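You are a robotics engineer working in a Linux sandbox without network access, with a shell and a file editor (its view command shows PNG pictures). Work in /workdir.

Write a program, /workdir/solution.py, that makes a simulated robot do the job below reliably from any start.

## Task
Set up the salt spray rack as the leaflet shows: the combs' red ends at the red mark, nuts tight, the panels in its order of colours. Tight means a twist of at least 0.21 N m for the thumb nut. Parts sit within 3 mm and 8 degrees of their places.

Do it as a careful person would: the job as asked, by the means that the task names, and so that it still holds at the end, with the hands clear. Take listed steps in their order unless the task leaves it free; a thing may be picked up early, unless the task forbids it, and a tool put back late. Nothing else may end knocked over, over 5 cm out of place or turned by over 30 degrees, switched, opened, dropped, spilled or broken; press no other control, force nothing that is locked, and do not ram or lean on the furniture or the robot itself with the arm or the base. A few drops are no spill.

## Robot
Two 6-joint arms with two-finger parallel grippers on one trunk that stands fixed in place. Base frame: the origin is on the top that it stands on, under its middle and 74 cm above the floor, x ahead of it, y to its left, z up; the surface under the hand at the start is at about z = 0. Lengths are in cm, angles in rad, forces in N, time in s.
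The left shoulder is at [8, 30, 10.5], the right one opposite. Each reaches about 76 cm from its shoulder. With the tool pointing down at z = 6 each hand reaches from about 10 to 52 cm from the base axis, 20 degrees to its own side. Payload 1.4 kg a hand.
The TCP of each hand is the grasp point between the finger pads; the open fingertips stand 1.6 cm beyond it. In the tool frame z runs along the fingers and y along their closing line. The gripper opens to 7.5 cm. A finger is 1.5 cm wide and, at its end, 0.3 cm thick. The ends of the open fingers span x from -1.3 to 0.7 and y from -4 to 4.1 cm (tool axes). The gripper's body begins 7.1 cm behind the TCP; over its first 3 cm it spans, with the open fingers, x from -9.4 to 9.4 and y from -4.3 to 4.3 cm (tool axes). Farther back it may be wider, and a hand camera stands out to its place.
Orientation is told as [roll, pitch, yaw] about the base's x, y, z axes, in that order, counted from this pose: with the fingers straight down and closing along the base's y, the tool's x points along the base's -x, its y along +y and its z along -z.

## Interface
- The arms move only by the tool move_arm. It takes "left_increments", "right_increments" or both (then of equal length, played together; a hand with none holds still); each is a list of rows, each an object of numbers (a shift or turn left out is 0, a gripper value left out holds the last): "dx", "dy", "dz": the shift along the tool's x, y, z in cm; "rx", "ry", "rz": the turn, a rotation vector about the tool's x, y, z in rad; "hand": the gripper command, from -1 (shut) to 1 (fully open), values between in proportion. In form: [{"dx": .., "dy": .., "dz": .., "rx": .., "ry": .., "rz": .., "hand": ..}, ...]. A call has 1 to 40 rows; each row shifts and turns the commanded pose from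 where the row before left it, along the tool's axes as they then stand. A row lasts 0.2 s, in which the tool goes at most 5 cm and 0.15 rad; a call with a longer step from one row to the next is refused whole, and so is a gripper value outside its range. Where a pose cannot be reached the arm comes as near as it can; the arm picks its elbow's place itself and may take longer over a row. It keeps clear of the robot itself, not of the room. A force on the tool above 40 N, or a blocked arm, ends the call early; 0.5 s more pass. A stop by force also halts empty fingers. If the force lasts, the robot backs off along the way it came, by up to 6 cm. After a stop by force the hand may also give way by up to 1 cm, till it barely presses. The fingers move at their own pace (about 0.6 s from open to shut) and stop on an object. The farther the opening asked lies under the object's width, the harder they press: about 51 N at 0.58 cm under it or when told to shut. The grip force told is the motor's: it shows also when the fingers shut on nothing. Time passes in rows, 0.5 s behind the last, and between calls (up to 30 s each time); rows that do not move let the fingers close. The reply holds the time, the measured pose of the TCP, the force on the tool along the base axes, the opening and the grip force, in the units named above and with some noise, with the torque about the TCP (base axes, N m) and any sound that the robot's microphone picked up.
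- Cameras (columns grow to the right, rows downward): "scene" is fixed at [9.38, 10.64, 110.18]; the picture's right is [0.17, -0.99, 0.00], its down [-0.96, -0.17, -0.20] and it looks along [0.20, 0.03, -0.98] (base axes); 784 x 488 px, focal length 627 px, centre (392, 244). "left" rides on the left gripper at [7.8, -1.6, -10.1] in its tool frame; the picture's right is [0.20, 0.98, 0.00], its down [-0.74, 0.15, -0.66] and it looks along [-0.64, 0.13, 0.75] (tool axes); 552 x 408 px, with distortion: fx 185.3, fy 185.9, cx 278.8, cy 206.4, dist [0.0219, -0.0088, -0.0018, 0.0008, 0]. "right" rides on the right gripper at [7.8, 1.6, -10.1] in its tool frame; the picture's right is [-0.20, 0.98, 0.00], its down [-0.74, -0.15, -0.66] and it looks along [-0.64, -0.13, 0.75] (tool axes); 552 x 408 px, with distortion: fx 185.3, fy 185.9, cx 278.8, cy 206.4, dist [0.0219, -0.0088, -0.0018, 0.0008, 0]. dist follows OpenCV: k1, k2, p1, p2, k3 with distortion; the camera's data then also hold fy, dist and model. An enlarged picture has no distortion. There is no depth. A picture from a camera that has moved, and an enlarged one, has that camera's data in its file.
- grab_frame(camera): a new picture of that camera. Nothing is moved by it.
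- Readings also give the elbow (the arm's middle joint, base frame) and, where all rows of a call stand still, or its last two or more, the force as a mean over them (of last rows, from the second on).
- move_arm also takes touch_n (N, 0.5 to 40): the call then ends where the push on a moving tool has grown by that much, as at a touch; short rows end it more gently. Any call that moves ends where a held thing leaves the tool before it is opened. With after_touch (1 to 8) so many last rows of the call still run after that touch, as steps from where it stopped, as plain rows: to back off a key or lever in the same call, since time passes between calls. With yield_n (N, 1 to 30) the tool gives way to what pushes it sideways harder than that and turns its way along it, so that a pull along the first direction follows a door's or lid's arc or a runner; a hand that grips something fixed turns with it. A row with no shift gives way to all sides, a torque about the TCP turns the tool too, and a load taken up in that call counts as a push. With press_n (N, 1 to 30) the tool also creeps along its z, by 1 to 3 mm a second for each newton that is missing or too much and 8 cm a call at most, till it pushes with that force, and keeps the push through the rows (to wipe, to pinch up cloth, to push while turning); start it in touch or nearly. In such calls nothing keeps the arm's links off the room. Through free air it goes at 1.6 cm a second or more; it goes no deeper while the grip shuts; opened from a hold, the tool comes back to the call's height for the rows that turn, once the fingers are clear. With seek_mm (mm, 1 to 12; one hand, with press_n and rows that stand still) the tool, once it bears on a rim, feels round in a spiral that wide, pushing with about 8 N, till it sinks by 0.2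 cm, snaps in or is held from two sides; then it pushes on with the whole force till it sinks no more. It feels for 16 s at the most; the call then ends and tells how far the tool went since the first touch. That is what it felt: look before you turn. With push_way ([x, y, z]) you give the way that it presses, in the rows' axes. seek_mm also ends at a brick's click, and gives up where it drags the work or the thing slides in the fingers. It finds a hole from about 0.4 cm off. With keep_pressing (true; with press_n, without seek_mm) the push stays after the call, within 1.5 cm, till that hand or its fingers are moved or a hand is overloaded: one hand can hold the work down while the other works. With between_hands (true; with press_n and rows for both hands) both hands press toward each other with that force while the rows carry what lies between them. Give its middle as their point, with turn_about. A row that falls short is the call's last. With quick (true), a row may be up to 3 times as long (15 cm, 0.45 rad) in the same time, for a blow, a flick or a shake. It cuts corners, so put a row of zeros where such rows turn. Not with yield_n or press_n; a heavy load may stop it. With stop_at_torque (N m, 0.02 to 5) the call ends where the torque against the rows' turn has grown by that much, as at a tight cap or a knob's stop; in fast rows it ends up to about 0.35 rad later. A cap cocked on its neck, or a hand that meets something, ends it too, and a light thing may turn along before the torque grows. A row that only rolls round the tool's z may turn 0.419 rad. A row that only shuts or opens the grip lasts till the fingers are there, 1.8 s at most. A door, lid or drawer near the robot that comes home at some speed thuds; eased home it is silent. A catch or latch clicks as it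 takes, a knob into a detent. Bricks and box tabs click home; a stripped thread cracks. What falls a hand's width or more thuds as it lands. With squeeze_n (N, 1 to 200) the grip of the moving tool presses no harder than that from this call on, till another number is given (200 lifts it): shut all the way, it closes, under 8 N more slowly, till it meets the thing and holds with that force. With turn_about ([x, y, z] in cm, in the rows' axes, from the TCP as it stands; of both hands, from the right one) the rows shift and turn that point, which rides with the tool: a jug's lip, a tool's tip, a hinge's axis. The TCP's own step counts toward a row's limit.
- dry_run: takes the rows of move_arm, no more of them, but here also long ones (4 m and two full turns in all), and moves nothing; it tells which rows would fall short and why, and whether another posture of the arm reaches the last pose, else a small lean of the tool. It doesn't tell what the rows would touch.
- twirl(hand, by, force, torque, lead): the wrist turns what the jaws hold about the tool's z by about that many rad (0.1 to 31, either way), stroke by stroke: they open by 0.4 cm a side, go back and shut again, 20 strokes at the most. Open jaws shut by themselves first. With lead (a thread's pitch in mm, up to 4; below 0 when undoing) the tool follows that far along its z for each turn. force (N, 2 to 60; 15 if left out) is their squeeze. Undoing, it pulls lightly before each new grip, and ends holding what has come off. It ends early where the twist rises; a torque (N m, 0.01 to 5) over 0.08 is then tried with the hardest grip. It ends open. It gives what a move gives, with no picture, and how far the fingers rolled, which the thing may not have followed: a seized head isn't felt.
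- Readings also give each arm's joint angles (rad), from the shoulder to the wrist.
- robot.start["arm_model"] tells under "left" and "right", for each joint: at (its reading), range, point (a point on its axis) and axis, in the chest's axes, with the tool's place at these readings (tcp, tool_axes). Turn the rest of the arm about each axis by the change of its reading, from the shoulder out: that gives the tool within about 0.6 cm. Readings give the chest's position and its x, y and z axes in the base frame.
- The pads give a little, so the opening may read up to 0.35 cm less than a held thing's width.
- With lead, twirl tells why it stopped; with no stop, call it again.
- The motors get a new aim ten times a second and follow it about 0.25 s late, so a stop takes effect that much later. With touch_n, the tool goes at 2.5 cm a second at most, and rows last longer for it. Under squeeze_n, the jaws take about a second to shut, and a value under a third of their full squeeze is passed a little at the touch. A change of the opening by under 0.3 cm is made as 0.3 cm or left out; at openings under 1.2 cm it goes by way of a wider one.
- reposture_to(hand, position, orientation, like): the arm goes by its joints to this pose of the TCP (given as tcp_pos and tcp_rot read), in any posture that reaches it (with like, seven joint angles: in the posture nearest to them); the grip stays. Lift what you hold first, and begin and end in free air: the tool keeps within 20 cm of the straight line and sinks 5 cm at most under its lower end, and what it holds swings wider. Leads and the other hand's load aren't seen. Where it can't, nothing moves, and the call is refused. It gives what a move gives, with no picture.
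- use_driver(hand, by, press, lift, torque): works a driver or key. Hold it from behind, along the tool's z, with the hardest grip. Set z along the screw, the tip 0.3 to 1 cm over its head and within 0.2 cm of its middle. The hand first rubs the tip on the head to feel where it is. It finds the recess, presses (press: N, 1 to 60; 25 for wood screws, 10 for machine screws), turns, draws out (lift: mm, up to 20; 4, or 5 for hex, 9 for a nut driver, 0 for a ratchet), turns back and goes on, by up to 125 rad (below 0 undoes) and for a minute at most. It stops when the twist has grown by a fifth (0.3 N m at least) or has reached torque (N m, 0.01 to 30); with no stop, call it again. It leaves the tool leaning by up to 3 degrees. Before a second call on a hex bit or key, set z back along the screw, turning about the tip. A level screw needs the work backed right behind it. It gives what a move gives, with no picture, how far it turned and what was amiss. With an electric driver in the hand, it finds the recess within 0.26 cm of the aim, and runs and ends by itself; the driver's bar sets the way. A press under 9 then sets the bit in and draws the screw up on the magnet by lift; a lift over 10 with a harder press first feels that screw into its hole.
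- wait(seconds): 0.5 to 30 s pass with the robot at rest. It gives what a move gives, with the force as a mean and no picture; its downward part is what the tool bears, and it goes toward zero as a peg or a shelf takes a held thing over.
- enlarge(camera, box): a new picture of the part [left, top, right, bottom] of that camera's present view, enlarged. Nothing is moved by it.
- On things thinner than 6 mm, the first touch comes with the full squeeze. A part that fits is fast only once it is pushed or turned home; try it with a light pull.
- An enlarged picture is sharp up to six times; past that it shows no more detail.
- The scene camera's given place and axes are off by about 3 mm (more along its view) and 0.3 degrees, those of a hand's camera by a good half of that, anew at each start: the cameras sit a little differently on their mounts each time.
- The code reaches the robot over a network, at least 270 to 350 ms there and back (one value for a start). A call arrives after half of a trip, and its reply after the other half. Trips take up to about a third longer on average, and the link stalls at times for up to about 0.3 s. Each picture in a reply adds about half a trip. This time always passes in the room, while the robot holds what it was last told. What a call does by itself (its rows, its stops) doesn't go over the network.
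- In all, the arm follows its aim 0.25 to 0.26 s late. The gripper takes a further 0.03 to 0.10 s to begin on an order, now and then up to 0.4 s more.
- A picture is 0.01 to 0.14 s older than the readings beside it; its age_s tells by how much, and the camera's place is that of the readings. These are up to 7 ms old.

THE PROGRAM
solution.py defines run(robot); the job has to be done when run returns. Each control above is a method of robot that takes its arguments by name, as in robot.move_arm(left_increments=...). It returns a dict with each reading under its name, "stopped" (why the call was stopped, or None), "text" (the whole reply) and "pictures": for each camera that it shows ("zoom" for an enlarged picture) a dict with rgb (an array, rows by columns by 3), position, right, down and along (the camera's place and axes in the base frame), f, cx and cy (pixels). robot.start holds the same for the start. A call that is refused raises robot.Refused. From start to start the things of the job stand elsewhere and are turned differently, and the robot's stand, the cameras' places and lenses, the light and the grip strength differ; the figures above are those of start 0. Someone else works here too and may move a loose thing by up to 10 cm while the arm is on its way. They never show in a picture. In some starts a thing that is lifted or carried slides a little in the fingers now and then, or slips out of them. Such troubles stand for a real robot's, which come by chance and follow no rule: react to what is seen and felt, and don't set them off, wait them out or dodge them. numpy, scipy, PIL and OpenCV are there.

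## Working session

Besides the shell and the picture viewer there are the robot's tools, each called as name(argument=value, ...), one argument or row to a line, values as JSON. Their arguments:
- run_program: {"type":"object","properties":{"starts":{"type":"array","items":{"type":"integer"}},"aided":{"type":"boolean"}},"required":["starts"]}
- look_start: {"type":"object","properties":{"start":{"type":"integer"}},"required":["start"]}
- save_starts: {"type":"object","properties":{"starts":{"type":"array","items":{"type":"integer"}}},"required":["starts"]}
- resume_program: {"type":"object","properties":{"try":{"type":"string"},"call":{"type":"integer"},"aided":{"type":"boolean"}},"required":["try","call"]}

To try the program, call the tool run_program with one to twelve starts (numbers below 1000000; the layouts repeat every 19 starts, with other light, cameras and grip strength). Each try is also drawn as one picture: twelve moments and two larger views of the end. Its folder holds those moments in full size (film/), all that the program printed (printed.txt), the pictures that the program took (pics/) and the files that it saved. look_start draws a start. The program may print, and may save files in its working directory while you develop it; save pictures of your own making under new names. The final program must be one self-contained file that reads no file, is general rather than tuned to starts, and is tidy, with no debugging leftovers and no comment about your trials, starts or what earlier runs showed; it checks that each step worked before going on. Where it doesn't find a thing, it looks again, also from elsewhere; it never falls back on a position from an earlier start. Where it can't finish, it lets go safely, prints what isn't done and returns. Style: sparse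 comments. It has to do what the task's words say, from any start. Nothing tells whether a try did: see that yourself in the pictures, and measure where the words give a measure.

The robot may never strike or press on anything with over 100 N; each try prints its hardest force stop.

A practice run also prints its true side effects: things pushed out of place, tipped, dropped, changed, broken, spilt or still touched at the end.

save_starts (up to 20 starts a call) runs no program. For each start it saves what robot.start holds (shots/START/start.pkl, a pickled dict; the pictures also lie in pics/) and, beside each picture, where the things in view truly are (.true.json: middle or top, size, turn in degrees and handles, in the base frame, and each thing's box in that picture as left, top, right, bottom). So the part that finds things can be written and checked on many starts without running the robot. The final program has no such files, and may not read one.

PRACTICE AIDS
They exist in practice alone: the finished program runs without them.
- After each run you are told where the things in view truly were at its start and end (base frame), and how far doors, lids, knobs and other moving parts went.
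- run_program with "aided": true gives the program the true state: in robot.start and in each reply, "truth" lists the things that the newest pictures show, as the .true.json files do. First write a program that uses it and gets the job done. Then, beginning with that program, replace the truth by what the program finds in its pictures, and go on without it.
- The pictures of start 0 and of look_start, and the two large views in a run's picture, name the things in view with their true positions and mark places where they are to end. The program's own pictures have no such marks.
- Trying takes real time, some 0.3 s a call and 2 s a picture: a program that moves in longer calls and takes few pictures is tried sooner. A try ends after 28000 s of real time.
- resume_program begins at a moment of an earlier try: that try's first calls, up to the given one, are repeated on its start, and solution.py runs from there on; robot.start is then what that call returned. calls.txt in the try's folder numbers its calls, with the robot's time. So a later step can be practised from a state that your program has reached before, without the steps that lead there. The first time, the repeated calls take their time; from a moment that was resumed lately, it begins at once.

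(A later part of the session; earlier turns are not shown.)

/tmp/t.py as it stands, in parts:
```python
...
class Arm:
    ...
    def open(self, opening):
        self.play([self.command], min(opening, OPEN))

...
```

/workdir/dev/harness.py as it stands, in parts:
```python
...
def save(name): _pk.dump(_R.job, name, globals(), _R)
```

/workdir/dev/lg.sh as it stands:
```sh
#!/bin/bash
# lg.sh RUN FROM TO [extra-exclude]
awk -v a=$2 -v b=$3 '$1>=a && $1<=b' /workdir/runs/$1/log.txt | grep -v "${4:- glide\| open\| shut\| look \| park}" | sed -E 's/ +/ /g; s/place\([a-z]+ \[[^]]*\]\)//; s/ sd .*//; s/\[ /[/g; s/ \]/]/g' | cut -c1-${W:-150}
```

```bash
cd /workdir; cat src/p0* src/p1*
```

```text
"""Sets up the salt spray rack as its leaflet shows. Lengths are in cm, angles in rad."""
import itertools
import re
from collections import namedtuple

import cv2
import numpy as np
from numpy.linalg import inv, norm
from scipy.linalg import block_diag
from scipy.ndimage import gaussian_filter1d
from scipy.sparse.csgraph import dijkstra
from scipy.spatial import ConvexHull
from scipy.spatial.transform import Rotation

DEG = np.pi / 180
UP = np.array([0.0, 0.0, 1.0])
RNG = np.random.default_rng(0)


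class Trouble(Exception):
    """A step did not work and has to be tried anew."""


class Stopped(Trouble):
    """The robot ended a move early."""


class Barred(Trouble):
    """The robot would keep from a move, to stay clear of itself."""


# ---------------------------------------------------------------- geometry

def turn(axis, angle):
    c, s = np.cos(angle), np.sin(angle)
    i, j = (axis + 1) % 3, (axis + 2) % 3
    T = np.tile(np.eye(4), np.shape(angle) + (1, 1))
    T[..., i, i], T[..., i, j], T[..., j, i], T[..., j, j] = c, -s, s, c
    return T


def rx(angle):
    return turn(0, angle)


def ry(angle):
    return turn(1, angle)


def rz(angle):
    return turn(2, angle)


def shift(x=0.0, y=0.0, z=0.0):
    p = np.stack(np.broadcast_arrays(x, y, z), -1)
    T = np.tile(np.eye(4), p.shape[:-1] + (1, 1))
    T[..., :3, 3] = p
    return T


def apply(T, X):
    return X @ np.swapaxes(T[..., :3, :3], -1, -2) + T[..., None, :3, 3]


def twist(d):
    T = shift(*d[:3])
    T[:3, :3] = Rotation.from_rotvec(d[3:]).as_matrix()
    return T


def untwist(T):
    return np.r_[T[:3, 3], Rotation.from_matrix(T[:3, :3]).as_rotvec()]


def adjoint(T):
    R, A = T[:3, :3], np.zeros((6, 6))
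    A[:3, :3] = A[3:, 3:] = R
    A[:3, 3:] = np.cross(T[:3, 3], R.T).T
    return A


def blend(A, B, t):
    return A @ twist(t * untwist(inv(A) @ B))


def spread(shifts, turns):
    return np.diag(np.r_[np.ones(3) * shifts, np.ones(3) * turns * DEG] ** 2)


def unit(v):
    return v / np.maximum(norm(v, axis=-1, keepdims=True), 1e-9)


def ramp(x, low, high):
    return np.clip((x - low) / (high - low), 0, 1)


# ---------------------------------------------------------------- arms

DOWN = ry(np.pi)
LINKS = [(2, 0, 0), (0, 0, 26.4), (24.5, 0, 6), (0, 0, -7.4), (0, 0, 0)]
AXES = [2, 1, 1, 1, 0, 2]
FLANGE = shift(-4.4, 0, -16.63) @ DOWN
LOW = np.array([-2.4, -1.45, -1.4, -3.0, -1.4, -1.98])
HIGH = np.array([2.4, 1.98, 1.41, -0.09, 1.4, 1.98])
FRICTION = np.array([0.55, 1.1, 0.9, 0.95, 0.75, 0.8]) * DEG
LEVERS = np.array([32.0, 35, 30, 22, 15, 9])
OPEN = 7.5
REST = np.array([0, -0.5, 0.15, -0.14, 0, 0])


class Arm:
    def __init__(self, robot, name):
        self.robot, self.name = robot, name
        self.side = 1 if name == "left" else -1
        self.root = np.array([6.0, 30.0 * self.side, 10.5])
        self.held = self.family = None
        self.travel, self.errors = np.zeros(6), np.zeros(24)
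        self.q = None
        self.read(robot.start)
        self.command, self.synced, self.barred = self.q.copy(), False, []
        self.lag_fit = np.zeros((6, 4))
        self.lag_fit[:, 1] = FRICTION
        self.lag_cov = np.tile(np.diag([0.15, 0.3, 0.5, 0.4]) ** 2 * DEG ** 2, (6, 1, 1))
        self.boost = np.zeros((2, 6))

    def frames(self, q):
        F = [shift(*self.root) @ rz(q[..., 0])]
        for j, link in enumerate(LINKS, 1):
            F.append(F[-1] @ shift(*link) @ turn(AXES[j], q[..., j]))
        return np.stack(F + [F[-1] @ FLANGE], -3)

    def tool(self, q):
        return self.frames(q)[..., 6, :, :]

    def jacobian(self, q):
        """Twist of the tool, in its own axes, for each joint."""
        F = inv(self.tool(q)) @ self.frames(q)[:6]
        axes = F[np.arange(6), :3, AXES]
        return np.vstack([np.cross(F[:, :3, 3], axes).T, axes.T])

    def solve(self, T):
        W = T @ inv(FLANGE)
        w = W[..., :3, 3] - self.root
        swing = np.arctan2(w[..., 1], w[..., 0])
        M = rz(-swing) @ W
        pitch = np.arctan2(M[..., 0, 2], M[..., 2, 2])
        pitch = np.where(pitch > 2.2, pitch - 2 * np.pi, pitch)
        lean, roll = -np.arcsin(np.clip(M[..., 1, 2], -1, 1)), np.arctan2(M[..., 1, 0], M[..., 1, 1])
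        r, z = np.hypot(w[..., 0], w[..., 1]) - 2 + 7.4 * np.sin(pitch), w[..., 2] + 7.4 * np.cos(pitch)
        upper, fore = 26.4, np.hypot(24.5, 6)
        bend = np.arccos(np.clip((r * r + z * z - upper ** 2 - fore ** 2) / (2 * upper * fore), -1, 1))
        shoulder = np.arctan2(r, z) - np.arctan2(fore * np.sin(bend), upper + fore * np.cos(bend))
        elbow = bend - np.arctan2(24.5, 6)
        q = np.stack([swing, shoulder, elbow, pitch - shoulder - elbow, lean, roll], -1)
        return q, np.minimum(bend - 0.45, (np.hypot(w[..., 0], w[..., 1]) - 6) / 20)

    @staticmethod
    def loads(q):
        """Rough gravity moment on each joint, 1 being a large one."""
        level, pitch = q[..., 1] + q[..., 2], q[..., 1:4].sum(-1)
        wrist = -0.8 * np.sin(pitch)
        elbow = 0.82 * np.cos(level) + 0.2 * np.sin(level) + 0.5 * wrist
        side = -0.35 * np.sin(q[..., 4]) * np.cos(pitch)
        return np.stack([0 * side, 0.88 * np.sin(q[..., 1]) + 0.6 * elbow, elbow, wrist, side, 0 * side], -1)

    def true_angles(self, q):
        offset, sag, play, _ = self.errors.reshape(4, 6)
        return q + offset + play + sag * self.loads(q)

    def mounting(self):
        return shift(*self.root) @ twist(self.errors[18:]) @ shift(*-self.root)

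    def true_frames(self, q):
        return self.mounting() @ self.frames(self.true_angles(q))

    def true_tool(self, q=None):
        return self.true_frames(self.q if q is None else q)[..., 6, :, :]

    def reach(self, T):
        """Readings at which the tool truly has these poses, and how far inside the limits they lie."""
        true, room = self.solve(inv(self.mounting()) @ T)
        q = 2 * true - self.true_angles(true)
        q += true - self.true_angles(q)
        return q, np.where(self.bars(q), -1, np.minimum(room, np.minimum(q - LOW, HIGH - q).min(-1)))

    def bars(self, Q):
        """Which postures are close to one that the robot has kept from."""
        close = np.zeros(Q.shape[:-1], bool)
        for q in self.barred:
            close |= norm((Q - q) * LEVERS, axis=-1) < min(3.0, 0.7 * norm((self.q - q) * LEVERS))
        return close

    def read(self, reply):
        n, s = self.name, self.side
        a = self.angles = list(reply[n + "_joint angles"])
        q = np.array([-s * a[0], a[1], a[3] - np.pi / 2, a[4] - np.pi / 2, s * (a[5] - np.pi / 2), s * a[6]])
        roll, pitch, yaw = reply[n + "_tcp_rot"]
        T = shift(*reply[n + "_tcp_pos"]) @ rz(yaw) @ ry(pitch) @ rx(roll) @ DOWN
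        self.note(q, T)
        self.width = reply[n + "_width"]
        self.force, self.torque = np.array(reply[n + "_force"]), np.array(reply[n + "_ft_torque"])

    def note(self, q, T):
        weight = np.array([80.0] * 3 + [1100.0] * 3)
        J = self.jacobian(q) * weight[:, None]
        q = q + np.linalg.solve(J.T @ J + 1e6 * np.eye(6), J.T @ (untwist(inv(self.tool(q)) @ T) * weight))
        if self.q is not None:
            self.travel += np.abs(q - self.q)
        self.q = q

    def lag_terms(self, q, way):
        load = self.loads(q)
        return np.stack([np.ones(6), way * np.ones(6), load, np.abs(load) * way], 1)

    def lag(self, q, way):
        """How far the command must lead each joint to move it that way (0: to leave it at rest)."""
        return (self.lag_terms(q, way) * self.lag_fit).sum(1)

    def learn_lag(self, way, moved):
        terms = self.lag_terms(self.q, way)
        for j in np.flatnonzero(moved):
            P = self.lag_cov[j] + np.diag([0.03, 0.03, 0, 0]) ** 2 * DEG ** 2
            gain = P @ terms[j] / (terms[j] @ P @ terms[j] + (0.18 * DEG) ** 2)
            miss = self.command[j] - self.q[j] - terms[j] @ self.lag_fit[j]
            self.lag_fit[j] += gain * np.clip(miss, -DEG, DEG)
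            self.lag_cov[j] = P - np.outer(gain, terms[j] @ P)

    def play(self, commands, opening=None, **options):
        """Sends joint commands as rows; raises Stopped if the robot ends them early."""
        steps, last = [], self.command
        for goal in np.clip(commands, LOW - 0.04, HIGH + 0.04):
            for n in itertools.count(1):
                Q = np.linspace(last, goal, n + 1)
                T = self.tool(Q)
                D = np.array([untwist(d) for d in inv(T[:-1]) @ T[1:]])
                if norm(D[:, :3], axis=1).max() < 4.5 and norm(D[:, 3:], axis=1).max() < 0.145:
                    break
            steps += zip(Q[1:], D)
            last = goal
        for i in range(0, len(steps), 40):
            Q, D = zip(*steps[i:i + 40])
            rows = [dict(zip(("dx", "dy", "dz", "rx", "ry", "rz"), map(float, d))) for d in D]
            if np.abs(Q - self.command).max() > 3 * DEG:
                self.rehearse(rows, Q)
            if opening is not None:
                rows[0]["hand"] = float(np.clip(2 * opening / OPEN - 1, -1, 1))
            reply = self.robot.move_arm(**{self.name + "_increments": rows}, **options)
            self.read(reply)
            self.command = Q[-1]
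            if reply["stopped"]:
                self.command, self.synced = self.q.copy(), False
                raise Stopped(f"the {self.name} arm was stopped: {reply['stopped']}")

    def rehearse(self, rows, Q):
        text = self.robot.dry_run(**{self.name + "_increments": rows})["text"]
        if short := re.search(r"fall short: row (\d+)", text):
            self.synced = False
            if "would meet" in text:
                self.barred = self.barred[-7:] + [Q[min(int(short[1]), len(Q) - 1)]]
            raise Barred(f"the {self.name} arm would fall short")

    def open(self, opening):
        self.play([self.command], min(opening, OPEN))

    def shut(self, squeeze):
        self.play([self.command], 0, squeeze_n=squeeze)

    def resync(self):
        """Where the commanded pose is in doubt, makes it known again by naming the present one."""
        if self.synced:
            return
        q = np.clip(self.q + self.lag(self.q, 0), LOW - 0.04, HIGH + 0.04)
        T = self.tool(q)
        turns = Rotation.from_matrix((T @ DOWN)[:3, :3]).as_euler("xyz")
        try:
            self.read(self.robot.reposture_to(hand=self.name, position=T[:3, 3].tolist(), orientation=turns.tolist(),
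                                              like=self.angles))
            self.command, self.synced = q, True
        except self.robot.Refused:
            pass

    def follow(self, path, learn=True, **options):
        """Runs along joint waypoints, leading each joint by its friction and easing into the end."""
        path = list(np.vstack([self.q, path]))
        while np.abs(path[-1] - path[-2]).max() > 0.7 * DEG:
            path.insert(-1, 0.35 * path[-2] + 0.65 * path[-1])
        way, run, commands = np.zeros(6), np.zeros(6), []
        for before, after in zip(path, path[1:]):
            step = after - before
            run = np.where(step * run < 0, step, run + step)
            new = np.clip(run / (0.25 * DEG), -1, 1)
            if np.abs(new - way).max() > 0.8:
                commands.append(before + self.lag(before, new))
            way = new
            commands.append(after + self.lag(after, way))
        self.play(commands, **options)
        if learn and np.abs(self.q - path[-1]).max() > 2.5 * DEG:
            self.synced = False
        elif learn:
            self.learn_lag(way, np.abs(run) > 1.2 * DEG)

    def relax(self, opening=None):
        self.play([self.q + self.lag(self.q, 0)], opening)

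    def lowering(self, q, points, depth):
        """A turn of the shoulder alone that lowers some points of the tool; one joint cannot stray sideways."""
        levers = apply(inv(self.frames(q)[0]) @ self.tool(q), points)[:, 0] - LINKS[0][0]
        return np.eye(6)[1] * depth / max(levers.min(), 0.6 * levers.mean())

    def nudge(self, change):
        """Moves joints by fractions of a degree with short pulses."""
        q, way = self.q, np.sign(change) * (np.abs(change) > 0.03 * DEG)
        slot = ((way > 0).astype(int), np.arange(6))
        pulse = q + self.lag(q, way) + way * (self.boost[slot] + 1.4 * np.abs(change))
        self.play([pulse, pulse, q + change + self.lag(q, 0)])
        short = np.abs(way) * (change - (self.q - q)) * way
        self.boost[slot] = np.clip(self.boost[slot] + 0.9 * np.clip(short, -0.4 * DEG, 0.3 * DEG), -0.6 * DEG, 0.9 * DEG)

    def settle(self, goal, frame, tolerance, tries=8):
        """Brings a frame that rides on the tool within tolerance of where the goal angles put it."""
        target = self.tool(goal) @ frame
        for attempt in range(tries + 1):
            self.resync()
            error = untwist(inv(self.tool(self.q) @ frame) @ target) / tolerance
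            if np.abs(error).max() < 1 or attempt == tries:
                return np.abs(error).max()
            J = adjoint(inv(frame)) @ self.jacobian(self.q) / tolerance[:, None]
            for joints in ([3, 4, 5], [0, 3, 4, 5], [0, 1, 3, 4, 5], [0, 2, 3, 4, 5], [0, 1, 2, 3, 4, 5]):
                change = np.zeros(6)
                A = J[:, joints]
                change[joints] = np.linalg.solve(A.T @ A + np.eye(len(joints)) * (0.3 / DEG) ** 2, A.T @ error)
                if np.abs(error - J @ change).max() < 0.65:
                    break
            if np.abs(self.q + change - goal).max() > 4 * DEG:
                change = np.clip(goal, LOW, HIGH) - self.q
            if np.abs(change).max() > 1.0 * DEG:
                self.follow([self.q + change])
            else:
                self.nudge(change)
```

```bash
cd /workdir/dev; ls ../runs/037_start26; W=170 ./lg.sh 037_start26 0 110 'xxxx' | head -120; cat ../runs/037_start26/printed.txt | head -40
```

```text
calls.txt
film
film.png
log.txt
pics
printed.txt
solution.py
st
 0 0s survey*
 1 1s resync left
 4 6s resync right
 7 9s found leaflet0 [53.02 -28.25 0.]
 7 9s found funnel3 [39.69 -35.1 -0.14]
 7 9s found funnel4 [43.46 -68.06 0.31]
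 7 9s found comb7 [46.73 -32.52 -0.]
 7 9s found comb8 [42.56 6.26 -0.]
 7 9s found nut9 [19.36 -63.48 0.]
 7 9s found nut10 [7.2 -48.2 0.]
 7 9s found bar11 [11.41 -60.18 0.5]
 7 9s found bar12 [44.81 -65.93 0.5]
 7 9s found stand13 [34.4 -58.88 -0.]
 7 9s look scene {}
 8 9s found cylinder5 [34.27 -47.38 -0.]
 8 9s look scene zoom {leaflet0:True funnel3:True funnel4:True comb7:True nut9:True nut10:True bar11:True bar12:True stand13:True}
 9 9s found block2 [27.32 8.03 -0.]
 9 9s look scene zoom {leaflet0:True funnel3:True funnel4:True cylinder5:True comb7:True comb8:True bar12:True stand13:True}
 10 9s look scene zoom {leaflet0:True block2:True funnel3:True comb7:True comb8:True panel14:True panel15:True panel16:True panel17:True panel18:True panel19:True}
 12 23s travel left [17.49 16.37 24.27] [-49. -28. 9. -8. -1. -1.]
 13 23s found base1 [21.5 -24.25 -0.]
 13 23s look left {leaflet0:True block2:True funnel3:True comb7:True comb8:True nut9:True panel14:True panel15:True panel16:True panel17:True panel18:True panel19:True}
 15 28s travel left [23.24 29.98 24.56] [0. -29. 9. -8. 1. 1.]
 16 28s look left {leaflet0:True comb7:True comb8:True panel14:True panel15:True panel16:True panel17:True panel18:True panel19:True}
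 16 28s park left
 18 32s travel right [17.83 -16.57 24.23] [49. -28. 9. -8. -0. -1.]
 19 32s look right {leaflet0:True base1:True block2:True funnel3:True comb7:True comb8:True panel14:True panel15:True panel16:True panel17:True panel18:True panel19:True}
 21 37s travel right [23.32 -29.49 23.51] [-0. -28. 9. -8. 1. 1.]
 22 37s found cylinder6 [30.71 -73.75 0.]
 22 37s look right {leaflet0:True base1:True funnel3:True funnel4:True cylinder5:True comb7:True comb8:True nut9:True bar12:True stand13:True panel19:True}
 24 41s travel right [17.98 -41.74 23.86] [-49. -29. 8. -9. -0. 0.]
 25 41s look right {leaflet0:True base1:True funnel3:True funnel4:True cylinder5:True cylinder6:True comb7:True nut9:True nut10:True bar11:True bar12:True stand13:True}
 25 41s park right
 27 46s travel right [23.3 -29.34 23.43] [0. -29. 9. -8. -1. -1.]
 27 46s colour_order*
 27 46s deliver* [comb7 comb8] 
 27 46s plan comb7 [1.19 way(0.2 right f51 t0 o3.2) [[0. 0. 0.]]]
 27 46s plan comb8 [2.25 way(0.5 right f68 t0 o3.2) [[0. 0. 0.]]]
 27 46s pick* comb7 way(0.2 right f51 t0 o3.2)
 27 46s park left
 27 46s grasp comb7 way(0.2 right f51 t0 o3.2)
 28 47s open 3.20 -> 3.20
 30 53s travel right [46. -30.65 9.9] [4. 26. -13. -18. 2. 89.]
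 31 53s look right {leaflet0:True base1:True funnel3:False comb7:True gold panel19:True}
 32 53s look right zoom {comb7:True}
 34 58s glide right [45.94 -30.65 4.33] [5. 28. -4. -28. 2. 89.]
 35 58s look right zoom {comb7:True}
 37 62s glide right [46.16 -30.72 2.69] [5. 30. -1. -32. 1. 89.]
 41 68s settle 0.75
 42 69s shut 200 -> 1.15
 44 72s glide right [45.87 -30.8 4.79] [5. 29. -6. -26. 0. 88.]
 44 72s check_hold right
 44 72s find_again right comb7
 45 72s plan comb7 [0.88 way(0.0 right f51 t0 o0.0) [[0. 0. 0.]]]
 45 72s insert* comb7  [0. 0. 0.]
 45 72s bring right comb7  [0. 0. 0.]
 45 72s park left
 47 78s travel right [20.26 -22.47 8.51] [41. -20. 39. -22. 1. 51.]
 48 78s look right {leaflet0:True base1:True comb7:True}
 49 78s look right zoom {base1:True comb7:True}
 50 78s look right zoom {base1:True comb7:True}
 50 78s = watch True [-0. 0.06 4.38] [-0.12 -0.07 -0.02]
 52 84s glide right [20.14 -22.64 4.99] [41. -19. 46. -30. 1. 51.]
 52 84s enter right comb7  .
 53 84s look right zoom {base1:True}
 54 84s look right zoom {base1:True comb7:True}
 54 84s = watch True [0.04 -0.07 0.93] [-0.15 -0.06 -0.05]
 57 90s settle 0.50
 58 90s look right zoom {base1:True}
 59 90s look right zoom {base1:True comb7:True}
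 59 90s = watch True [-0.13 0.15 0.94] [1.52 1.34 0.05]
 60 92s settle 0.47
 62 94s touch -0.19 [0.06 -0.08 0.05] [-1.28 -0.94 -0.08] aim [0. 0.] [0. 0.02]
 62 94s push_home right comb7  .
 64 97s glide right [20.25 -22.57 4.12] [41. -19. 48. -32. 1. 51.]
 65 97s look right zoom {base1:True}
 66 97s look right zoom {base1:True comb7:True}
 66 97s = watch True [0.07 -0.05 0.02] [0.2 -0.31 -0.08]
 66 97s leave right comb7 
 67 99s let_go right comb7
 68 100s open 4.05 -> 4.05
 70 103s glide right [20.19 -22.56 7.61] [41. -21. 41. -24. 1. 51.]
 71 103s look right zoom {base1:True comb7:True}
 72 103s look right zoom {base1:True comb7:True}
 72 103s = watch True [0.06 -0.01 0.03] [-0.08 -0.18 -0.07]
 72 103s deliver* [comb8] 
 72 103s plan comb8 [3.79 way(1.0 left f31 t0 o3.2) [[0. 0. 0.]]]
 72 103s pick* comb8 way(1.0 left f31 t0 o3.2)
 72 103s park right
 74 111s travel right [23.42 -29.7 23.66] [-0. -29. 8. -8. -0. 0.]
 74 111s grasp comb8 way(1.0 left f31 t0 o3.2)
 75 112s open 3.20 -> 3.25
 77 119s travel left [44.19 13.22 8.92] [-19. 35. -22. -12. -25. -89.]
 78 119s look left {leaflet0:True block2:True cylinder5:True comb8:True red panel14:True blue panel15:True green panel16:True silver panel17:True black panel18:True}
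 79 119s look left zoom {comb8:True}
 81 124s glide left [43.31 10.7 3.73] [-23. 36. -13. -23. -25. -84.]
 82 124s look left zoom {comb8:True}
 84 128s glide left [42.85 9.67 2.5] [-24. 37. -11. -26. -25. -83.]
 88 134s settle 1.00
 89 135s shut 200 -> 1.15
 91 138s glide left [42.78 9.8 4.41] [-24. 37. -16. -20. -25. -83.]
 91 138s check_hold left
 91 138s find_again left comb8
 92 138s plan comb8 [2.71 way(0.0 left f31 t0 o0.0) [[0. 0. 0.]]]
 92 138s insert* comb8  [0. 0. 0.]
 92 138s bring left comb8  [0. 0. 0.]
 92 138s park right
 94 147s travel left [15.63 -20.21 7.8] [-78. 42. -32. -37. -3. -12.]
 95 147s found funnel3 [27.51 -47.02 0.14]
 95 147s look left {leaflet0:True base1:True funnel3:False cylinder5:False comb7:True comb8:True}
 96 147s look left zoom {base1:True comb7:True comb8:True}
 97 147s look left zoom {base1:True comb7:True comb8:True}
 97 147s = watch True [-0.34 -0.22 3.33] [-0.68 2.5 -0.6]
 99 153s glide left [15.87 -20.41 3.99] [-78. 41. -22. -47. -3. -11.]
 99 153s enter left comb8  .
 100 153s look left zoom {base1:True comb7:True comb8:True}
 101 153s look left zoom {base1:True comb8:True}
 101 153s = watch True [0.02 0.05 -0.01] [0.08 0.27 0.28]
 109 167s settle 9.08
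 110 167s look left zoom {base1:True comb7:True comb8:True}
trying anew: the comb does not go down in its place
trying anew: the comb does not go down in its place
trying anew: the nut does not go down in its place
trying anew: the nut does not go down in its place
trying anew: no clear way for the right arm
trying anew: no clear way for the right arm
trying anew: no clear way for the right arm
trying anew: no clear way for the right arm
missing [] 2397
```

```bash
cd /workdir; cat src/p6*
```

```text
# ---------------------------------------------------------------- grips

class Handling:
    """How a part is held and set in: its grips (tool poses in its frame), and how deep and exact its seat is."""

    def __init__(self, shape, squeeze, depth, tolerance, relays):
        self.shape, self.squeeze, self.depth = shape, squeeze, depth
        self.tolerance = np.array(tolerance) * np.repeat([1, DEG], 3)
        self.relays = np.array([shape.rests[i] for i in relays])
        self.twins = rz(np.arange(0, 360, 15) * DEG) if shape.round else np.array(shape.twins)
        self.rows = []

    def add(self, frame, width, pitches, beyond, cost=0.0, per_pitch=0.3, final=180, skews=(0,)):
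        """Grips that close along the frame's y, with its origin so far beyond the TCP.

        Those pitched by more than final cannot set the part in; skewed fingers turn it as they shut."""
        hand = arm_balls(0, min(width + 1.0, OPEN))
        hand = hand[hand[:, 4] == 6]
        for pitch, flip in itertools.product(pitches, (0,) if self.shape.round else (0, np.pi)):
            G = ry(pitch * DEG) @ rz(flip) @ DOWN @ shift(z=-beyond)
            X = apply(frame @ G, hand[:, :3])
            if min(((X @ S[:, :3].T + S[:, 3]).max(1) - hand[:, 3]).min() for S in self.shape.solids) > 0.1:
                self.rows += [(frame @ G, frame @ rz(skew * DEG) @ G, width, width + abs(skew) / 25,
                               cost + per_pitch * abs(pitch) / 30 + abs(skew) / 7, 0 if abs(pitch) <= final else np.inf)
                              for skew in skews]
        self.grips, self.approaches, self.widths, self.spans, self.costs, self.final = map(np.array, zip(*self.rows))


def make_handling():
    comb = Handling(COMB, 200, 0.5, (0.07, 0.05, 0.12, 1.5, 0.4, 0.15), [0])
    for x in (-9, -6, -3, -1.5, 0, 1.5, 3, 6, 9):
        comb.add(shift(x, 0, 2.05), 1.2, range(-40, 41, 10), 0.7, 0.04 * x * x, 0.5, final=180 if abs(x) < 7 else -1)
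    for x, k in itertools.product((-7, -3, 3, 7), (-1, 1)):
        comb.add(shift(x, 0, 1.6) @ rx(k * np.pi / 2), 3.2, range(-30, 31, 15), 1.35, 2 + 0.04 * x * x, final=-1)
    bar = Handling(BAR, 200, 2.5, (0.07, 0.07, 0.15, 1.2, 1.2, 1.5), [0])
    for y, pitch, (beyond, cost) in itertools.product((-2.6, -1.5, -0.75, 0, 0.75, 1.5, 2.6), range(-40, 41, 10), ((1.37, 0), (1.6, 0.6))):
        bar.add(shift(y=y) @ rz(np.pi / 2), 2.0, [pitch], beyond + 0.55 * abs(np.tan(pitch * DEG)), cost + 0.3 * abs(y), 0.6,
                skews=(0,) if cost or abs(y) == 0.75 else (-25, 0, 25))
    for y in (-2, 0, 2):
        bar.add(shift(y=y) @ ry(np.pi / 2) @ rz(np.pi / 2), 1.0, range(-45, 46, 15), 1.2, 2, final=-1)
    nut = Handling(NUT, 200, 0.8, (0.05, 0.05, 0.12, 1.0, 1.0, 4), [0, 1, 2])
    nut.add(shift(z=1.1), 2.8, range(-180, 180, 15), 1.1, 0, 0.5, final=0)
    nut.add(shift(z=0.8) @ rx(np.pi / 2), 1.6, (0,), 1.0, 2, final=-1)
    cylinder = Handling(CYLINDER, 25, 0.55, (0.06, 0.06, 0.12, 1.0, 1.0, 4), [0])
    for z, cost in ((8.4, 0), (7, 0.2), (5.5, 0.5), (3, 1)):
        cylinder.add(shift(z=z), 2.9, range(-130, 131, 10), 0.3, cost, 0.2)
    funnel = Handling(FUNNEL, 15, 4.4, (0.2, 0.2, 0.25, 1.2, 1.2, 4), [1, 2])
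    funnel.add(shift(z=7.4), 5.8, range(-180, 180, 5), 0.5, 0, 0.2)
    funnel.add(shift(z=1.8), 0.8, [k * p for k in (-1, 1) for p in range(80, 181, 20)], 0.9, 1, 0, final=-1)
    panel = Handling(PANEL, 200, 2.55, (0.06, 0.1, 0.15, 0.8, 1.0, 0.7), [])
    for y, z, cost in ((0, 8.7, 0), (1.1, 8.7, 0.1), (2.2, 8.7, 0.3), (2.8, 7.8, 1), (2.2, 7, 0.6), (2.2, 5, 1), (2.2, 2.5, 2)):
        for k in (-1, 1) if y else (1,):
            pitches = [p for p in range(-176, 180, 8) if np.sin(p * DEG) * -k * y / 3.5 + np.cos(p * DEG) * (z - 5) / 5 > 0.3]
            panel.add(shift(0, k * y, z) @ rz(np.pi / 2), 0.2, pitches, 0.7, cost, 0.2)
    panel.add(shift(z=9), 7.0, range(-50, 51, 10), 0.7, 14, 0.2)
    return {h.shape: h for h in (comb, bar, nut, cylinder, funnel, panel)}


HANDLING = make_handling()
BACK, LET_GO = 3.5, 0.6
Place = namedtuple("Place", "parent pose depth")
Way = namedtuple("Way", "cost arm family twin opening")


class Slot:
    """A panel's place, in line with the slots of both combs as these sit in their grooves."""

    def __init__(self, world, x):
        self.parent, self.depth, self.combs, self.x = world.base, HANDLING[PANEL].depth, world.all(COMB), x

    @property
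    def pose(self):
        a, b = (np.clip(c.local[0, 3], -0.15, 0.15) for c in sorted(self.combs, key=lambda c: -c.local[1, 3]))
        return shift(self.x + (a + b) / 2, STUD_Y, PLATE + 0.8) @ rz((b - a) / (GROOVES[0] - GROOVES[1])) @ ry(LEAN)


def frame_of(place):
    return place.parent.pose @ place.pose if place.parent else place.pose


def lift_for(place):
    return (place.depth + 1.2) * frame_of(place)[:3, 2] if place.parent else 3 * UP


def lift_of(thing):
    """The shift that takes a thing clear of where it lies."""
    if isinstance(thing.parent, Thing):
        return (HANDLING[thing.shape].depth + 1.2) * thing.pose[:3, 2] * np.sign(thing.pose[2, 2])
    return 3 * UP


def strain(arm, T, lift):
    """Joint angles at, behind and above tool poses, and a cost for nearness to limits and for a low camera."""
    q, room = arm.reach(np.stack([T, T @ shift(z=-BACK), shift(*lift) @ T]))
    room, height = room.min(0), T[..., 2, :3] @ arm.camera.local[:3, 3]
    return q, np.where(room > 0.03, 1.2 * ramp(room, 0.3, 0.03) + 1.5 * ramp(height, 8, 0), np.inf)


def first(items):
    return items[0]


class Planner:
    """Finds the next move that brings a part toward its place: directly, by way of a rest or from hand to hand.

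    A plan is its cost, the first grip and what is then to be done with the part."""

    def __init__(self, world, thing, chance):
        self.world, self.thing, self.chance = world, thing, chance
        self.handling = HANDLING[thing.shape]
        self.grips = self.handling.grips.copy()
        self.holder = thing.parent if isinstance(thing.parent, Arm) else None
        if self.holder:
            self.grips[self.holder.family] = inv(thing.local)
        self.rooms = {arm: Room(world, arm, without=thing, partner=REST) for arm in world.arms}

    def ways(self, arm, pose, grips, spans, costs, lift, gaps, limit):
        """For each grip the cheapest way to use it on the part at a pose; costs only rank the grips."""
        families = np.flatnonzero(np.isfinite(costs))
        q, cost = strain(arm, (pose @ self.handling.twins)[:, None] @ grips[families], lift)
        rank = (cost + costs[families] - 0.4 * RNG.gumbel(size=cost.shape)).ravel()
        j, i = np.unravel_index(np.argsort(rank)[:min(limit, np.isfinite(rank).sum())], cost.shape)
        found = {}
        for gap, extra in gaps if len(i) else ():
            opening = np.minimum(spans[families[i]] + gap, OPEN)
            clear = np.min([self.rooms[arm].clearance(Q[j, i], 1.5, opening) for Q in q], 0)
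            clear += 0.2 * (arm is self.holder) * (families[i] == arm.family)
            tight = 2 * ramp(clear, 1.0, 0.1) + 2 * ramp(self.rooms[arm].own_gap(q[0][j, i], opening), 2.0, 0.2)
            total = cost[j, i] + extra + tight + self.chance * RNG.uniform(size=len(i))
            for k in np.flatnonzero(clear > 0.08):
                way = Way(total[k], arm, families[i[k]], j[k], opening[k])
                found[way.family] = min(way, found.get(way.family, way), key=first)
        return found

    def taking(self, arm, pose, costs, lift, limit):
        return self.ways(arm, pose, self.handling.approaches, self.handling.spans, costs, lift, ((2.0, 0), (1.1, 0.8)), limit)

    def leaving(self, arm, pose, costs, lift, limit):
        return self.ways(arm, pose, self.grips, self.handling.widths, costs, lift, ((LET_GO, 0),), limit)

    def costs(self, ways):
        costs = self.handling.costs + np.inf
        costs[list(ways)] = [w.cost + self.handling.costs[w.family] for w in ways.values()]
        return costs

    def starts(self, arm, costs, limit):
        if self.holder:
            return {arm.family: Way(0.0, arm, arm.family, 0, 0)} if arm is self.holder else {}
        return self.taking(arm, self.thing.pose, costs, lift_of(self.thing), limit)

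    def plan(self, place):
        arms, h = self.world.arms, self.handling
        target, lift, options = frame_of(place), lift_for(place), [(np.inf, None, None)]
        for limit in (200, 500, 1500):
            ends = {arm: self.leaving(arm, target, h.costs + h.final, lift, limit) for arm in arms}
            if self.holder:
                only = np.where(np.arange(len(h.costs)) == self.holder.family, h.final, np.inf)
                ends[self.holder].update(self.leaving(self.holder, target, only, lift, limit))
            for arm in arms:
                options += [(start.cost + ends[arm][f].cost + h.costs[f], start, (place, h.twins[ends[arm][f].twin]))
                            for f, start in self.starts(arm, self.costs(ends[arm]), limit // 2).items() if f in ends[arm]]
            if min(options, key=first)[0] > 6:
                starts = {arm: self.starts(arm, h.costs, limit) for arm in arms}
                options += self.relays(starts, ends, limit // 6)
                if min(options, key=first)[0] > 14 and self.thing.shape is not NUT:
                    for giver, taker in (arms, arms[::-1]):
                        options += self.handovers(starts[giver], ends[taker], 30 * limit)
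            if len(options) > 1:
                return min(options, key=first)
        return None

    def aside(self, point):
        """A plan to put the part down well away from a point; one in hand may have to be let go a little above the table."""
        starts = {arm: self.starts(arm, self.handling.costs, 400) for arm in self.world.arms}
        for height in (0, 0.5, 1.2) if self.holder else (0,):
            options = [(cost + extra + 8 * ramp(norm(frame_of(place)[:2, 3] - point[:2]), 18, 5), start, (place, rest @ twin))
                       for extra, place, rest in self.stopovers([starts], point, height)
                       for cost, start, twin in self.settings(starts, place, rest, 60)]
            if options:
                return min(options, key=first)
        return None

    def draw(self, ways, size):
        costs = self.costs(ways)
        odds = np.exp(-0.7 * (costs - costs.min()))
        families = RNG.choice(len(costs), size, p=odds / odds.sum())
        return families, costs[families], RNG.integers(len(self.handling.twins), size=size)

    def holders(self):
        """Slots and sockets in which the part can wait, with what that costs."""
        world, shape = self.world, self.thing.shape
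        places = []
        if shape is PANEL:
            places = [(4, Slot(world, x)) for x in SLOTS]
            places += [(8, Place(world.block, shift(x, 0, 0.6), 2.0)) for x in BLOCK_SLOTS]
        if shape is FUNNEL:
            places = [(3, Place(world.all(STAND)[0], shift(x, 0, 1.0), 3.8)) for x in (-4.5, 4.5)]
        taken = [t.pose[:3, 3] for t in world.all(shape) if t.known and not isinstance(t.parent, Arm)]
        return [(cost, place, np.eye(4)) for cost, place in places
                if place.parent.known and all(norm(frame_of(place)[:3, 3] - p) > 2 for p in taken)]

    def stopovers(self, sides, avoid=None, height=0):
        """Places to put the part down that promise to suit the grips of all these sides."""
        h, balls, count = self.handling, self.thing.shape.balls, 700
        if not len(h.relays):
            return self.holders()
        y = np.clip(RNG.normal(size=count) * RNG.choice([10, 35], count), self.world.table[0] + 12, self.world.table[1] - 12)
        spots = shift(RNG.uniform(8, 50, count), y, height) @ rz(RNG.uniform(0, 2 * np.pi, count))
        rests = h.relays[RNG.integers(len(h.relays), size=count)]
        X = apply(spots @ rests, balls[:, :3])
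        gap = self.rooms[self.world.arms[0]].gaps(X, balls[:, 3], 3.0)
        free = (gap > 1.5) & (X[..., 0].min(1) > 0) & (np.abs(X[..., 1]).max(1) < 75)
        for point, distance in [(arm.root, 9) for arm in self.world.arms] + [(avoid, 12)] * (avoid is not None):
            free &= norm(X[..., :2] - point[:2], axis=2).min(1) > distance
        spots, rests, crowding = spots[free], rests[free], ramp(gap[free], 3, 1.5)
        guess = crowding
        for side in sides:
            least = np.full(len(spots), np.inf)
            for arm, ways in side.items():
                if ways and len(spots):
                    families, costs, twins = self.draw(ways, (len(spots), 20))
                    T = (spots @ rests)[:, None] @ h.twins[twins] @ self.grips[families]
                    least = np.minimum(least, (strain(arm, T, 3 * UP)[1] + costs).min(1))
            guess = guess + least
        return self.holders() + [(3 + crowding[k], Place(None, spots[k], 0.0), rests[k])
                                 for k in np.argsort(guess)[:min(8, np.isfinite(guess).sum())]]

    def settings(self, starts, place, rest, limit):
        h = self.handling
        for arm, ways in starts.items():
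            costs = self.costs(ways) + (h.final if place.parent else 0)
            for family, way in self.leaving(arm, frame_of(place) @ rest, costs, lift_for(place), limit).items():
                yield way.cost + costs[family], ways[family], h.twins[way.twin]

    def relays(self, starts, ends, limit):
        for extra, place, rest in self.stopovers([starts, ends]):
            down = min(self.settings(starts, place, rest, limit), key=first, default=None)
            up = [way.cost + self.costs(ways)[family] for arm, ways in ends.items() if down and ways for family, way
                  in self.taking(arm, frame_of(place) @ rest, self.costs(ways), lift_for(place), limit).items()]
            if up:
                yield extra + down[0] + min(up), down[1], (place, rest @ down[2])

    def handovers(self, starts, ends, count):
        if not starts or not ends:
            return
        giver, taker, h = next(iter(starts.values())).arm, next(iter(ends.values())).arm, self.handling
        (a, cost_a, _), (b, cost_b, twins) = self.draw(starts, count), self.draw(ends, count)
        Q = RNG.uniform([0.4, -0.6, -0.8, -1.6, -1.0, -1.7], [1.4, 0.7, 1.0, -0.25, 1.0, 1.7], (count, 6))
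        A = giver.true_tool(Q * [-giver.side, 1, 1, 1, 1, 1])
        B = A @ inv(self.grips[a]) @ h.twins[twins] @ h.approaches[b]
        (qa, strain_a), (qb, strain_b) = strain(giver, A, 0 * UP), strain(taker, B, 0 * UP)
        cost = cost_a + cost_b + 0.5 * (strain_a + strain_b) + ramp(A[:, 2, 3], 20, 40)
        k = RNG.permutation(np.flatnonzero(np.isfinite(cost) & (A[:, 2, 3] > 14) & (h.spans == h.widths)[b]))[:count // 12]
        if not len(k):
            return
        opening = np.minimum(h.widths[b[k]] + 2.0, OPEN)
        give, take, clear = self.rooms[giver], self.rooms[taker], np.full(len(k), 2.0)
        for i, j in ((0, 0), (0, 1), (1, 0)):
            n = np.flatnonzero(clear > 0.5)
            X = give.points(giver.true_frames(qa[i, k[n]]), h.widths[a[k[n]]] + 1.2)
            Y = take.points(taker.true_frames(qb[j, k[n]]), opening[n])
            clear[n] = np.minimum.reduce([clear[n], between(X, give.balls[:, 3], Y, take.balls[:, 3]),
                                          X[..., 2].min(1) - 6, Y[..., 2].min(1) - 6]) if len(n) else 0
        total = 8 + cost[k] + 3 * ramp(clear, 2, 0.5)
        for n in [n for n in np.argsort(total) if clear[n] > 0.5][:8]:
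            i, carried = k[n], apply(A[k[n]] @ inv(self.grips[a[k[n]]]), h.shape.balls[:, :3])
            alone = [Room(self.world, arm, self.thing, partner=REST * [0, 3, 1, 1, 1, 1]).clearance(q[:2, i], 2.0).min()
                     for arm, q in ((giver, qa), (taker, qb))]
            if min(*alone, give.gaps(carried[None], h.shape.balls[:, 3], 2.0)[0]) > 1.5:
                yield total[n], starts[a[i]], (A[i], Way(0.0, taker, b[i], twins[i], opening[n]))


def next_move(world, parts, place, fixed, chance):
    """A thing and a plan for it: the handiest of some equal parts, or else a loose thing that is in the way."""
    held = [arm.held for arm in world.arms if arm.held]
    if held and held[0] not in parts:
        return held[0], Planner(world, held[0], chance).aside(held[0].last[:3, 3])
    parts = held or [t for t in parts if t.known]
    plans = [(thing, plan) for thing in parts if (plan := Planner(world, thing, chance).plan(place))]
    if plans:
        return min(plans, key=lambda p: p[1][0])
    if held:
        return held[0], Planner(world, held[0], chance).aside(held[0].last[:3, 3])
    points = np.array([t.pose[:3, 3] for t in parts] + [frame_of(place)[:3, 3]])
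    loose = [(norm(points - t.pose[:3, 3], axis=1).min(), t) for t in world.known()
             if t.shape in HANDLING and t.parent is None and t not in parts + fixed]
    for distance, other in sorted(loose, key=first)[:3]:
        pose, other.local = other.local, None
        helps = distance < 18 and any(Planner(world, thing, chance).plan(place) for thing in parts)
        other.local = pose
        if helps and (plan := Planner(world, other, chance).aside(pose[:3, 3])):
            return other, plan
    return parts[0], Planner(world, parts[0], chance).aside(parts[0].pose[:3, 3])
```

```bash
cd /workdir/runs/037_start26; ls pics | head -30; ls film; sed -n 25,36p calls.txt | cut -c1-200
```

```text
000_left.json
000_left.png
000_right.json
000_right.png
000_scene.json
000_scene.png
008_scene.json
008_scene.png
009_zoom.json
009_zoom.png
010_zoom.json
010_zoom.png
012_zoom.json
012_zoom.png
016_left.json
016_left.png
019_left.json
019_left.png
023_right.json
023_right.png
027_right.json
027_right.png
031_right.json
031_right.png
039_right.json
039_right.png
040_zoom.json
040_zoom.png
044_zoom.json
044_zoom.png
00_0s.png
01_72s.png
02_186s.png
03_355s.png
04_609s.png
05_832s.png
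06_1269s.png
07_1730s.png
08_2130s.png
09_2492s.png
10_3062s.png
11_3488s.png
25 41.5 s grab_frame
26 42.5 s dry_run
27 45.6 s move_arm
28 47.3 s move_arm
29 47.7 s dry_run
30 53.0 s move_arm
31 53.3 s grab_frame
32 54.4 s enlarge
33 55.0 s dry_run
34 58.1 s move_arm
35 58.5 s enlarge
36 59.2 s dry_run
```

```bash
cd /workdir; cat src/p5*
```

```text
# ---------------------------------------------------------------- keeping clear

FIXTURES = Shape("fixtures")
FIXTURES.solid(lathe([(5.6, 0), (5.6, 9)], n=12))
FIXTURES.solid(np.vstack([circle(4.2, 9, n=8), circle(5.5, 60, (-22, 0), 8)]))
FIXTURES.solid(lathe([(3, 54), (3, 70)], n=8))
FIXTURES.solid(box(64, 100, -150, 150, 0, 14))
FIXTURES.solid(box(75, 100, -150, 150, 0, 100))
for _y in (-30, 30):
    FIXTURES.solid(box(2.3, 9.7, _y - 10.2, _y + 10.2, 0, 0.8))
UNSEEN = Shape("unseen")
UNSEEN.solid(box(-10, 80, -150, 150, 0, 12))
UNSEEN.solid(box(52, 80, -150, 150, 0, 30))


def between(X, r, Y, R):
    """The least distance between two sets of balls."""
    X, Y = X.astype(np.float32), Y.astype(np.float32)
    squares = (X * X).sum(-1)[..., None] - 2 * X @ np.swapaxes(Y, -1, -2) + (Y * Y).sum(-1)[..., None, :]
    return (np.sqrt(np.maximum(squares, 0)) - (R + r[:, None]).astype(np.float32)).min((-1, -2))


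class Room:
    """Clearance of an arm and its load, with the other arm where it is or at the partner's joint angles."""

    def __init__(self, world, arm, without=None, partner=None):
        self.arm, self.wall = arm, world.table[1] + 8
        self.balls = arm_balls(arm.side, 0.0)
        if arm.held and arm.held is not without:
            B = arm.held.shape.balls
            self.balls = np.vstack([self.balls, np.c_[apply(arm.held.local, B[:, :3]), B[:, 3], np.full(len(B), 6)]])
        index = np.arange(len(self.balls))
        self.solids = []
        self.finger = np.select([index < len(FINGER.balls), index < 2 * len(FINGER.balls)], [1, -1], 0)
        self.add(FIXTURES, np.eye(4))
        if not world.surveyed:
            self.add(UNSEEN, np.eye(4), self.balls[:, 4] < 2)
        for thing in world.known():
            if thing is not without and thing is not arm.held:
                self.add(thing.shape, thing.pose)
        other = world.other(arm)
        column = np.c_[np.linspace(other.root - 7 * UP, other.root + 2 * UP, 3), np.full(3, 5.5)]
        B = world.balls(other, other.q if partner is None else partner)
        B[:, 3] += 2.0 * ((B[:, 4] < 6) | (not world.passing))
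        self.other = np.vstack([B[:, :4], column])

    def add(self, shape, pose, exempt=np.False_):
        for S, V in zip(shape.solids, shape.corners):
            V = apply(pose, V)
            self.solids.append((S @ inv(pose), V.min(0), V.max(0), exempt))

    def points(self, F, opening=None):
        X = np.empty((len(F), len(self.balls), 3))
        for link in np.unique(self.balls[:, 4]):
            on = self.balls[:, 4] == link
            X[:, on] = apply(F[:, int(link)], self.balls[on, :3])
        half = np.reshape(self.arm.width if opening is None else opening, (-1, 1)) / 2
        return X + self.finger[:, None] * (half * F[:, 6, :3, 1])[:, None]

    def gaps(self, X, r, cap):
        """The distance of each set of balls from the things in the room."""
        gap = np.minimum(self.wall - X[..., 1] - r, cap)
        low, high = X.min(0) - r[:, None] - cap, X.max(0) + r[:, None] + cap
        for planes, lo, hi, exempt in self.solids:
            near = np.flatnonzero(((high > lo) & (low < hi)).all(1) & ~exempt)
            if len(near):
                Y = X[:, near]
                out = np.maximum(lo - Y, Y - hi)
                outside = norm(np.maximum(out, 0), axis=2) + np.minimum(out.max(2), 0)
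                i, j = np.nonzero(outside - r[near] < cap)
                d = np.maximum((Y[i, j] @ planes[:, :3].T + planes[:, 3]).max(1), outside[i, j]) - r[near[j]]
                gap[i, near[j]] = np.minimum(gap[i, near[j]], d)
        return gap.min(1)

    def own_gap(self, Q, opening=None):
        """How far the hand is from where the robot, going by its readings, would stop it short of its own body."""
        F, hand = self.arm.frames(np.atleast_2d(Q)), self.balls[:, 4] == 6
        X, r = self.points(F, opening)[:, hand], self.balls[hand, 3] - 1.1 * (self.balls[hand, 3] == 2.5)
        out = np.abs(np.abs(X) - [6, 30, 0]) - [4.1, 10.8, 5.9]
        shoulder, upper = F[:, 1, None, :3, 3], (F[:, 2] - F[:, 1])[:, None, :3, 3]
        along = np.clip(((X - shoulder) * upper).sum(-1, keepdims=True) / 26.4 ** 2, 0, 1)
        gaps = (norm(np.maximum(out, 0), axis=-1) + np.minimum(out.max(-1), 0), norm(X - shoulder, axis=-1) - 5.15,
                norm(X - shoulder - along * upper, axis=-1) - 4.4)
        return (np.min(gaps, 0) - r).min(1)

    def clearance(self, Q, cap=4.0, opening=None):
        X, r = self.points(self.arm.true_frames(np.atleast_2d(Q)), opening), self.balls[:, 3]
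        height = X[..., 2] - r
        height += np.abs(self.finger) * np.interp(height, (0.05, 0.2, 1.2), (0, 0.7, 0))
        gap = np.minimum.reduce([height.min(1), self.gaps(X, r, cap), self.own_gap(Q, opening)])
        C, R = self.other[:, :3], self.other[:, 3]
        reach = r[:, None, None] + R[:, None] + cap
        close = ((X.max(0)[:, None] + reach > C) & (X.min(0)[:, None] - reach < C)).all(2)
        mine, theirs = close.any(1), close.any(0)
        if mine.any():
            gap = np.minimum(gap, between(X[:, mine], r[mine], C[theirs], R[theirs]))
        return gap

    def route(self, start, goal):
        """Joint waypoints that keep clear, the more so the farther they are from both ends."""
        ends = np.array([start, goal])
        tight, tips = self.clearance(ends), self.arm.true_tool(ends)

        def spare(Q):
            away = norm(self.arm.true_tool(Q)[:, None, :3, 3] - tips[:, :3, 3], axis=2)
            wanted = np.minimum((np.minimum(tight, 0.8 * tight) - 0.05 + 0.2 * away).min(1), 2.2)
            return np.where(self.arm.bars(Q), -1, self.clearance(Q, 2.5) - wanted)

        for count in (60, 200, 600):
            t = np.clip(RNG.uniform(-0.4, 1.4, (count, 1)), 0, 1)
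            lift = RNG.uniform(0, 1, (count, 1)) ** 2 * [0, -0.55, -0.35, 0, 0, 0]
            noise = RNG.normal(size=(count, 6)) * RNG.choice([0.03, 0.1, 0.3], (count, 1))
            drawn = start + t * (goal - start) + lift + noise
            end = RNG.integers(2, size=count)
            raised, room = self.arm.reach(shift(*(RNG.normal(size=(3, count)) * 2 + RNG.uniform(2, 14, count) * UP[:, None]))
                                          @ tips[end] @ ry(RNG.normal(size=count) * 0.3))
            nodes = np.clip(np.vstack([drawn, raised[room > 0]]), LOW, HIGH)
            nodes = np.vstack([ends, nodes[spare(nodes) > 0]])
            X = self.points(self.arm.true_frames(nodes))
            lowness = ramp((X[..., 2] - self.balls[:, 3]).min(1), 13, 4)
            length = norm((nodes[:, None] - nodes) * LEVERS, axis=2)
            cost = length * (1 + lowness + lowness[:, None]) + 4
            checked = np.zeros(cost.shape, bool)
            for _ in range(count * 2):
                total, before = dijkstra(cost, indices=0, return_predecessors=True)
                if total[1] > 1e5:
                    break
                chain = [1]
                while chain[0] != 0:
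                    chain.insert(0, before[chain[0]])
                for i, j in zip(chain, chain[1:]):
                    if not checked[i, j]:
                        checked[i, j] = checked[j, i] = True
                        if spare(np.linspace(nodes[i], nodes[j], int(length[i, j] / 1.2) + 3)[1:-1]).min() < 0:
                            cost[i, j] = cost[j, i] = 1e6
                            break
                else:
                    return nodes[chain]
        raise Trouble(f"no clear way for the {self.arm.name} arm")

    def paced(self, corners):
        """Rows along a route, shorter where there is little room."""
        rows = []
        for a, b in zip(corners, corners[1:]):
            length = norm((b - a) * LEVERS)
            s = np.linspace(0, length, int(length / 0.7) + 3)
            Q = np.linspace(a, b, len(s))
            pace = np.minimum(0.5 + self.clearance(Q), 1.5 + 0.6 * np.minimum(s, length - s))
            time = np.r_[0, np.cumsum(np.diff(s) / np.maximum(pace[1:], 0.6))]
            marks = np.linspace(0, time[-1], int(time[-1]) + 2)[1:]
            rows += list(a + np.interp(marks, time, s / max(length, 1e-9))[:, None] * (b - a))
        return rows
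```

```bash
cd /workdir/runs/037_start26; python -c "
from PIL import Image
ims=[Image.open('pics/'+n).convert('RGB') for n in ('027_right.png','039_right.png')]
f=[Image.open('film/'+n).convert('RGB') for n in ('00_0s.png','01_72s.png')]
print([i.size for i in ims+f])
W=Image.new('RGB',(1600,1100))
W.paste(ims[0],(0,0));W.paste(ims[1],(800,0))
for k,i in enumerate(f):
    i.thumbnail((800,680));W.paste(i,(800*k,420))
W.save('/workdir/view/s.png')"
```

```text
[(552, 408), (552, 408), (640, 400), (640, 400)]
```

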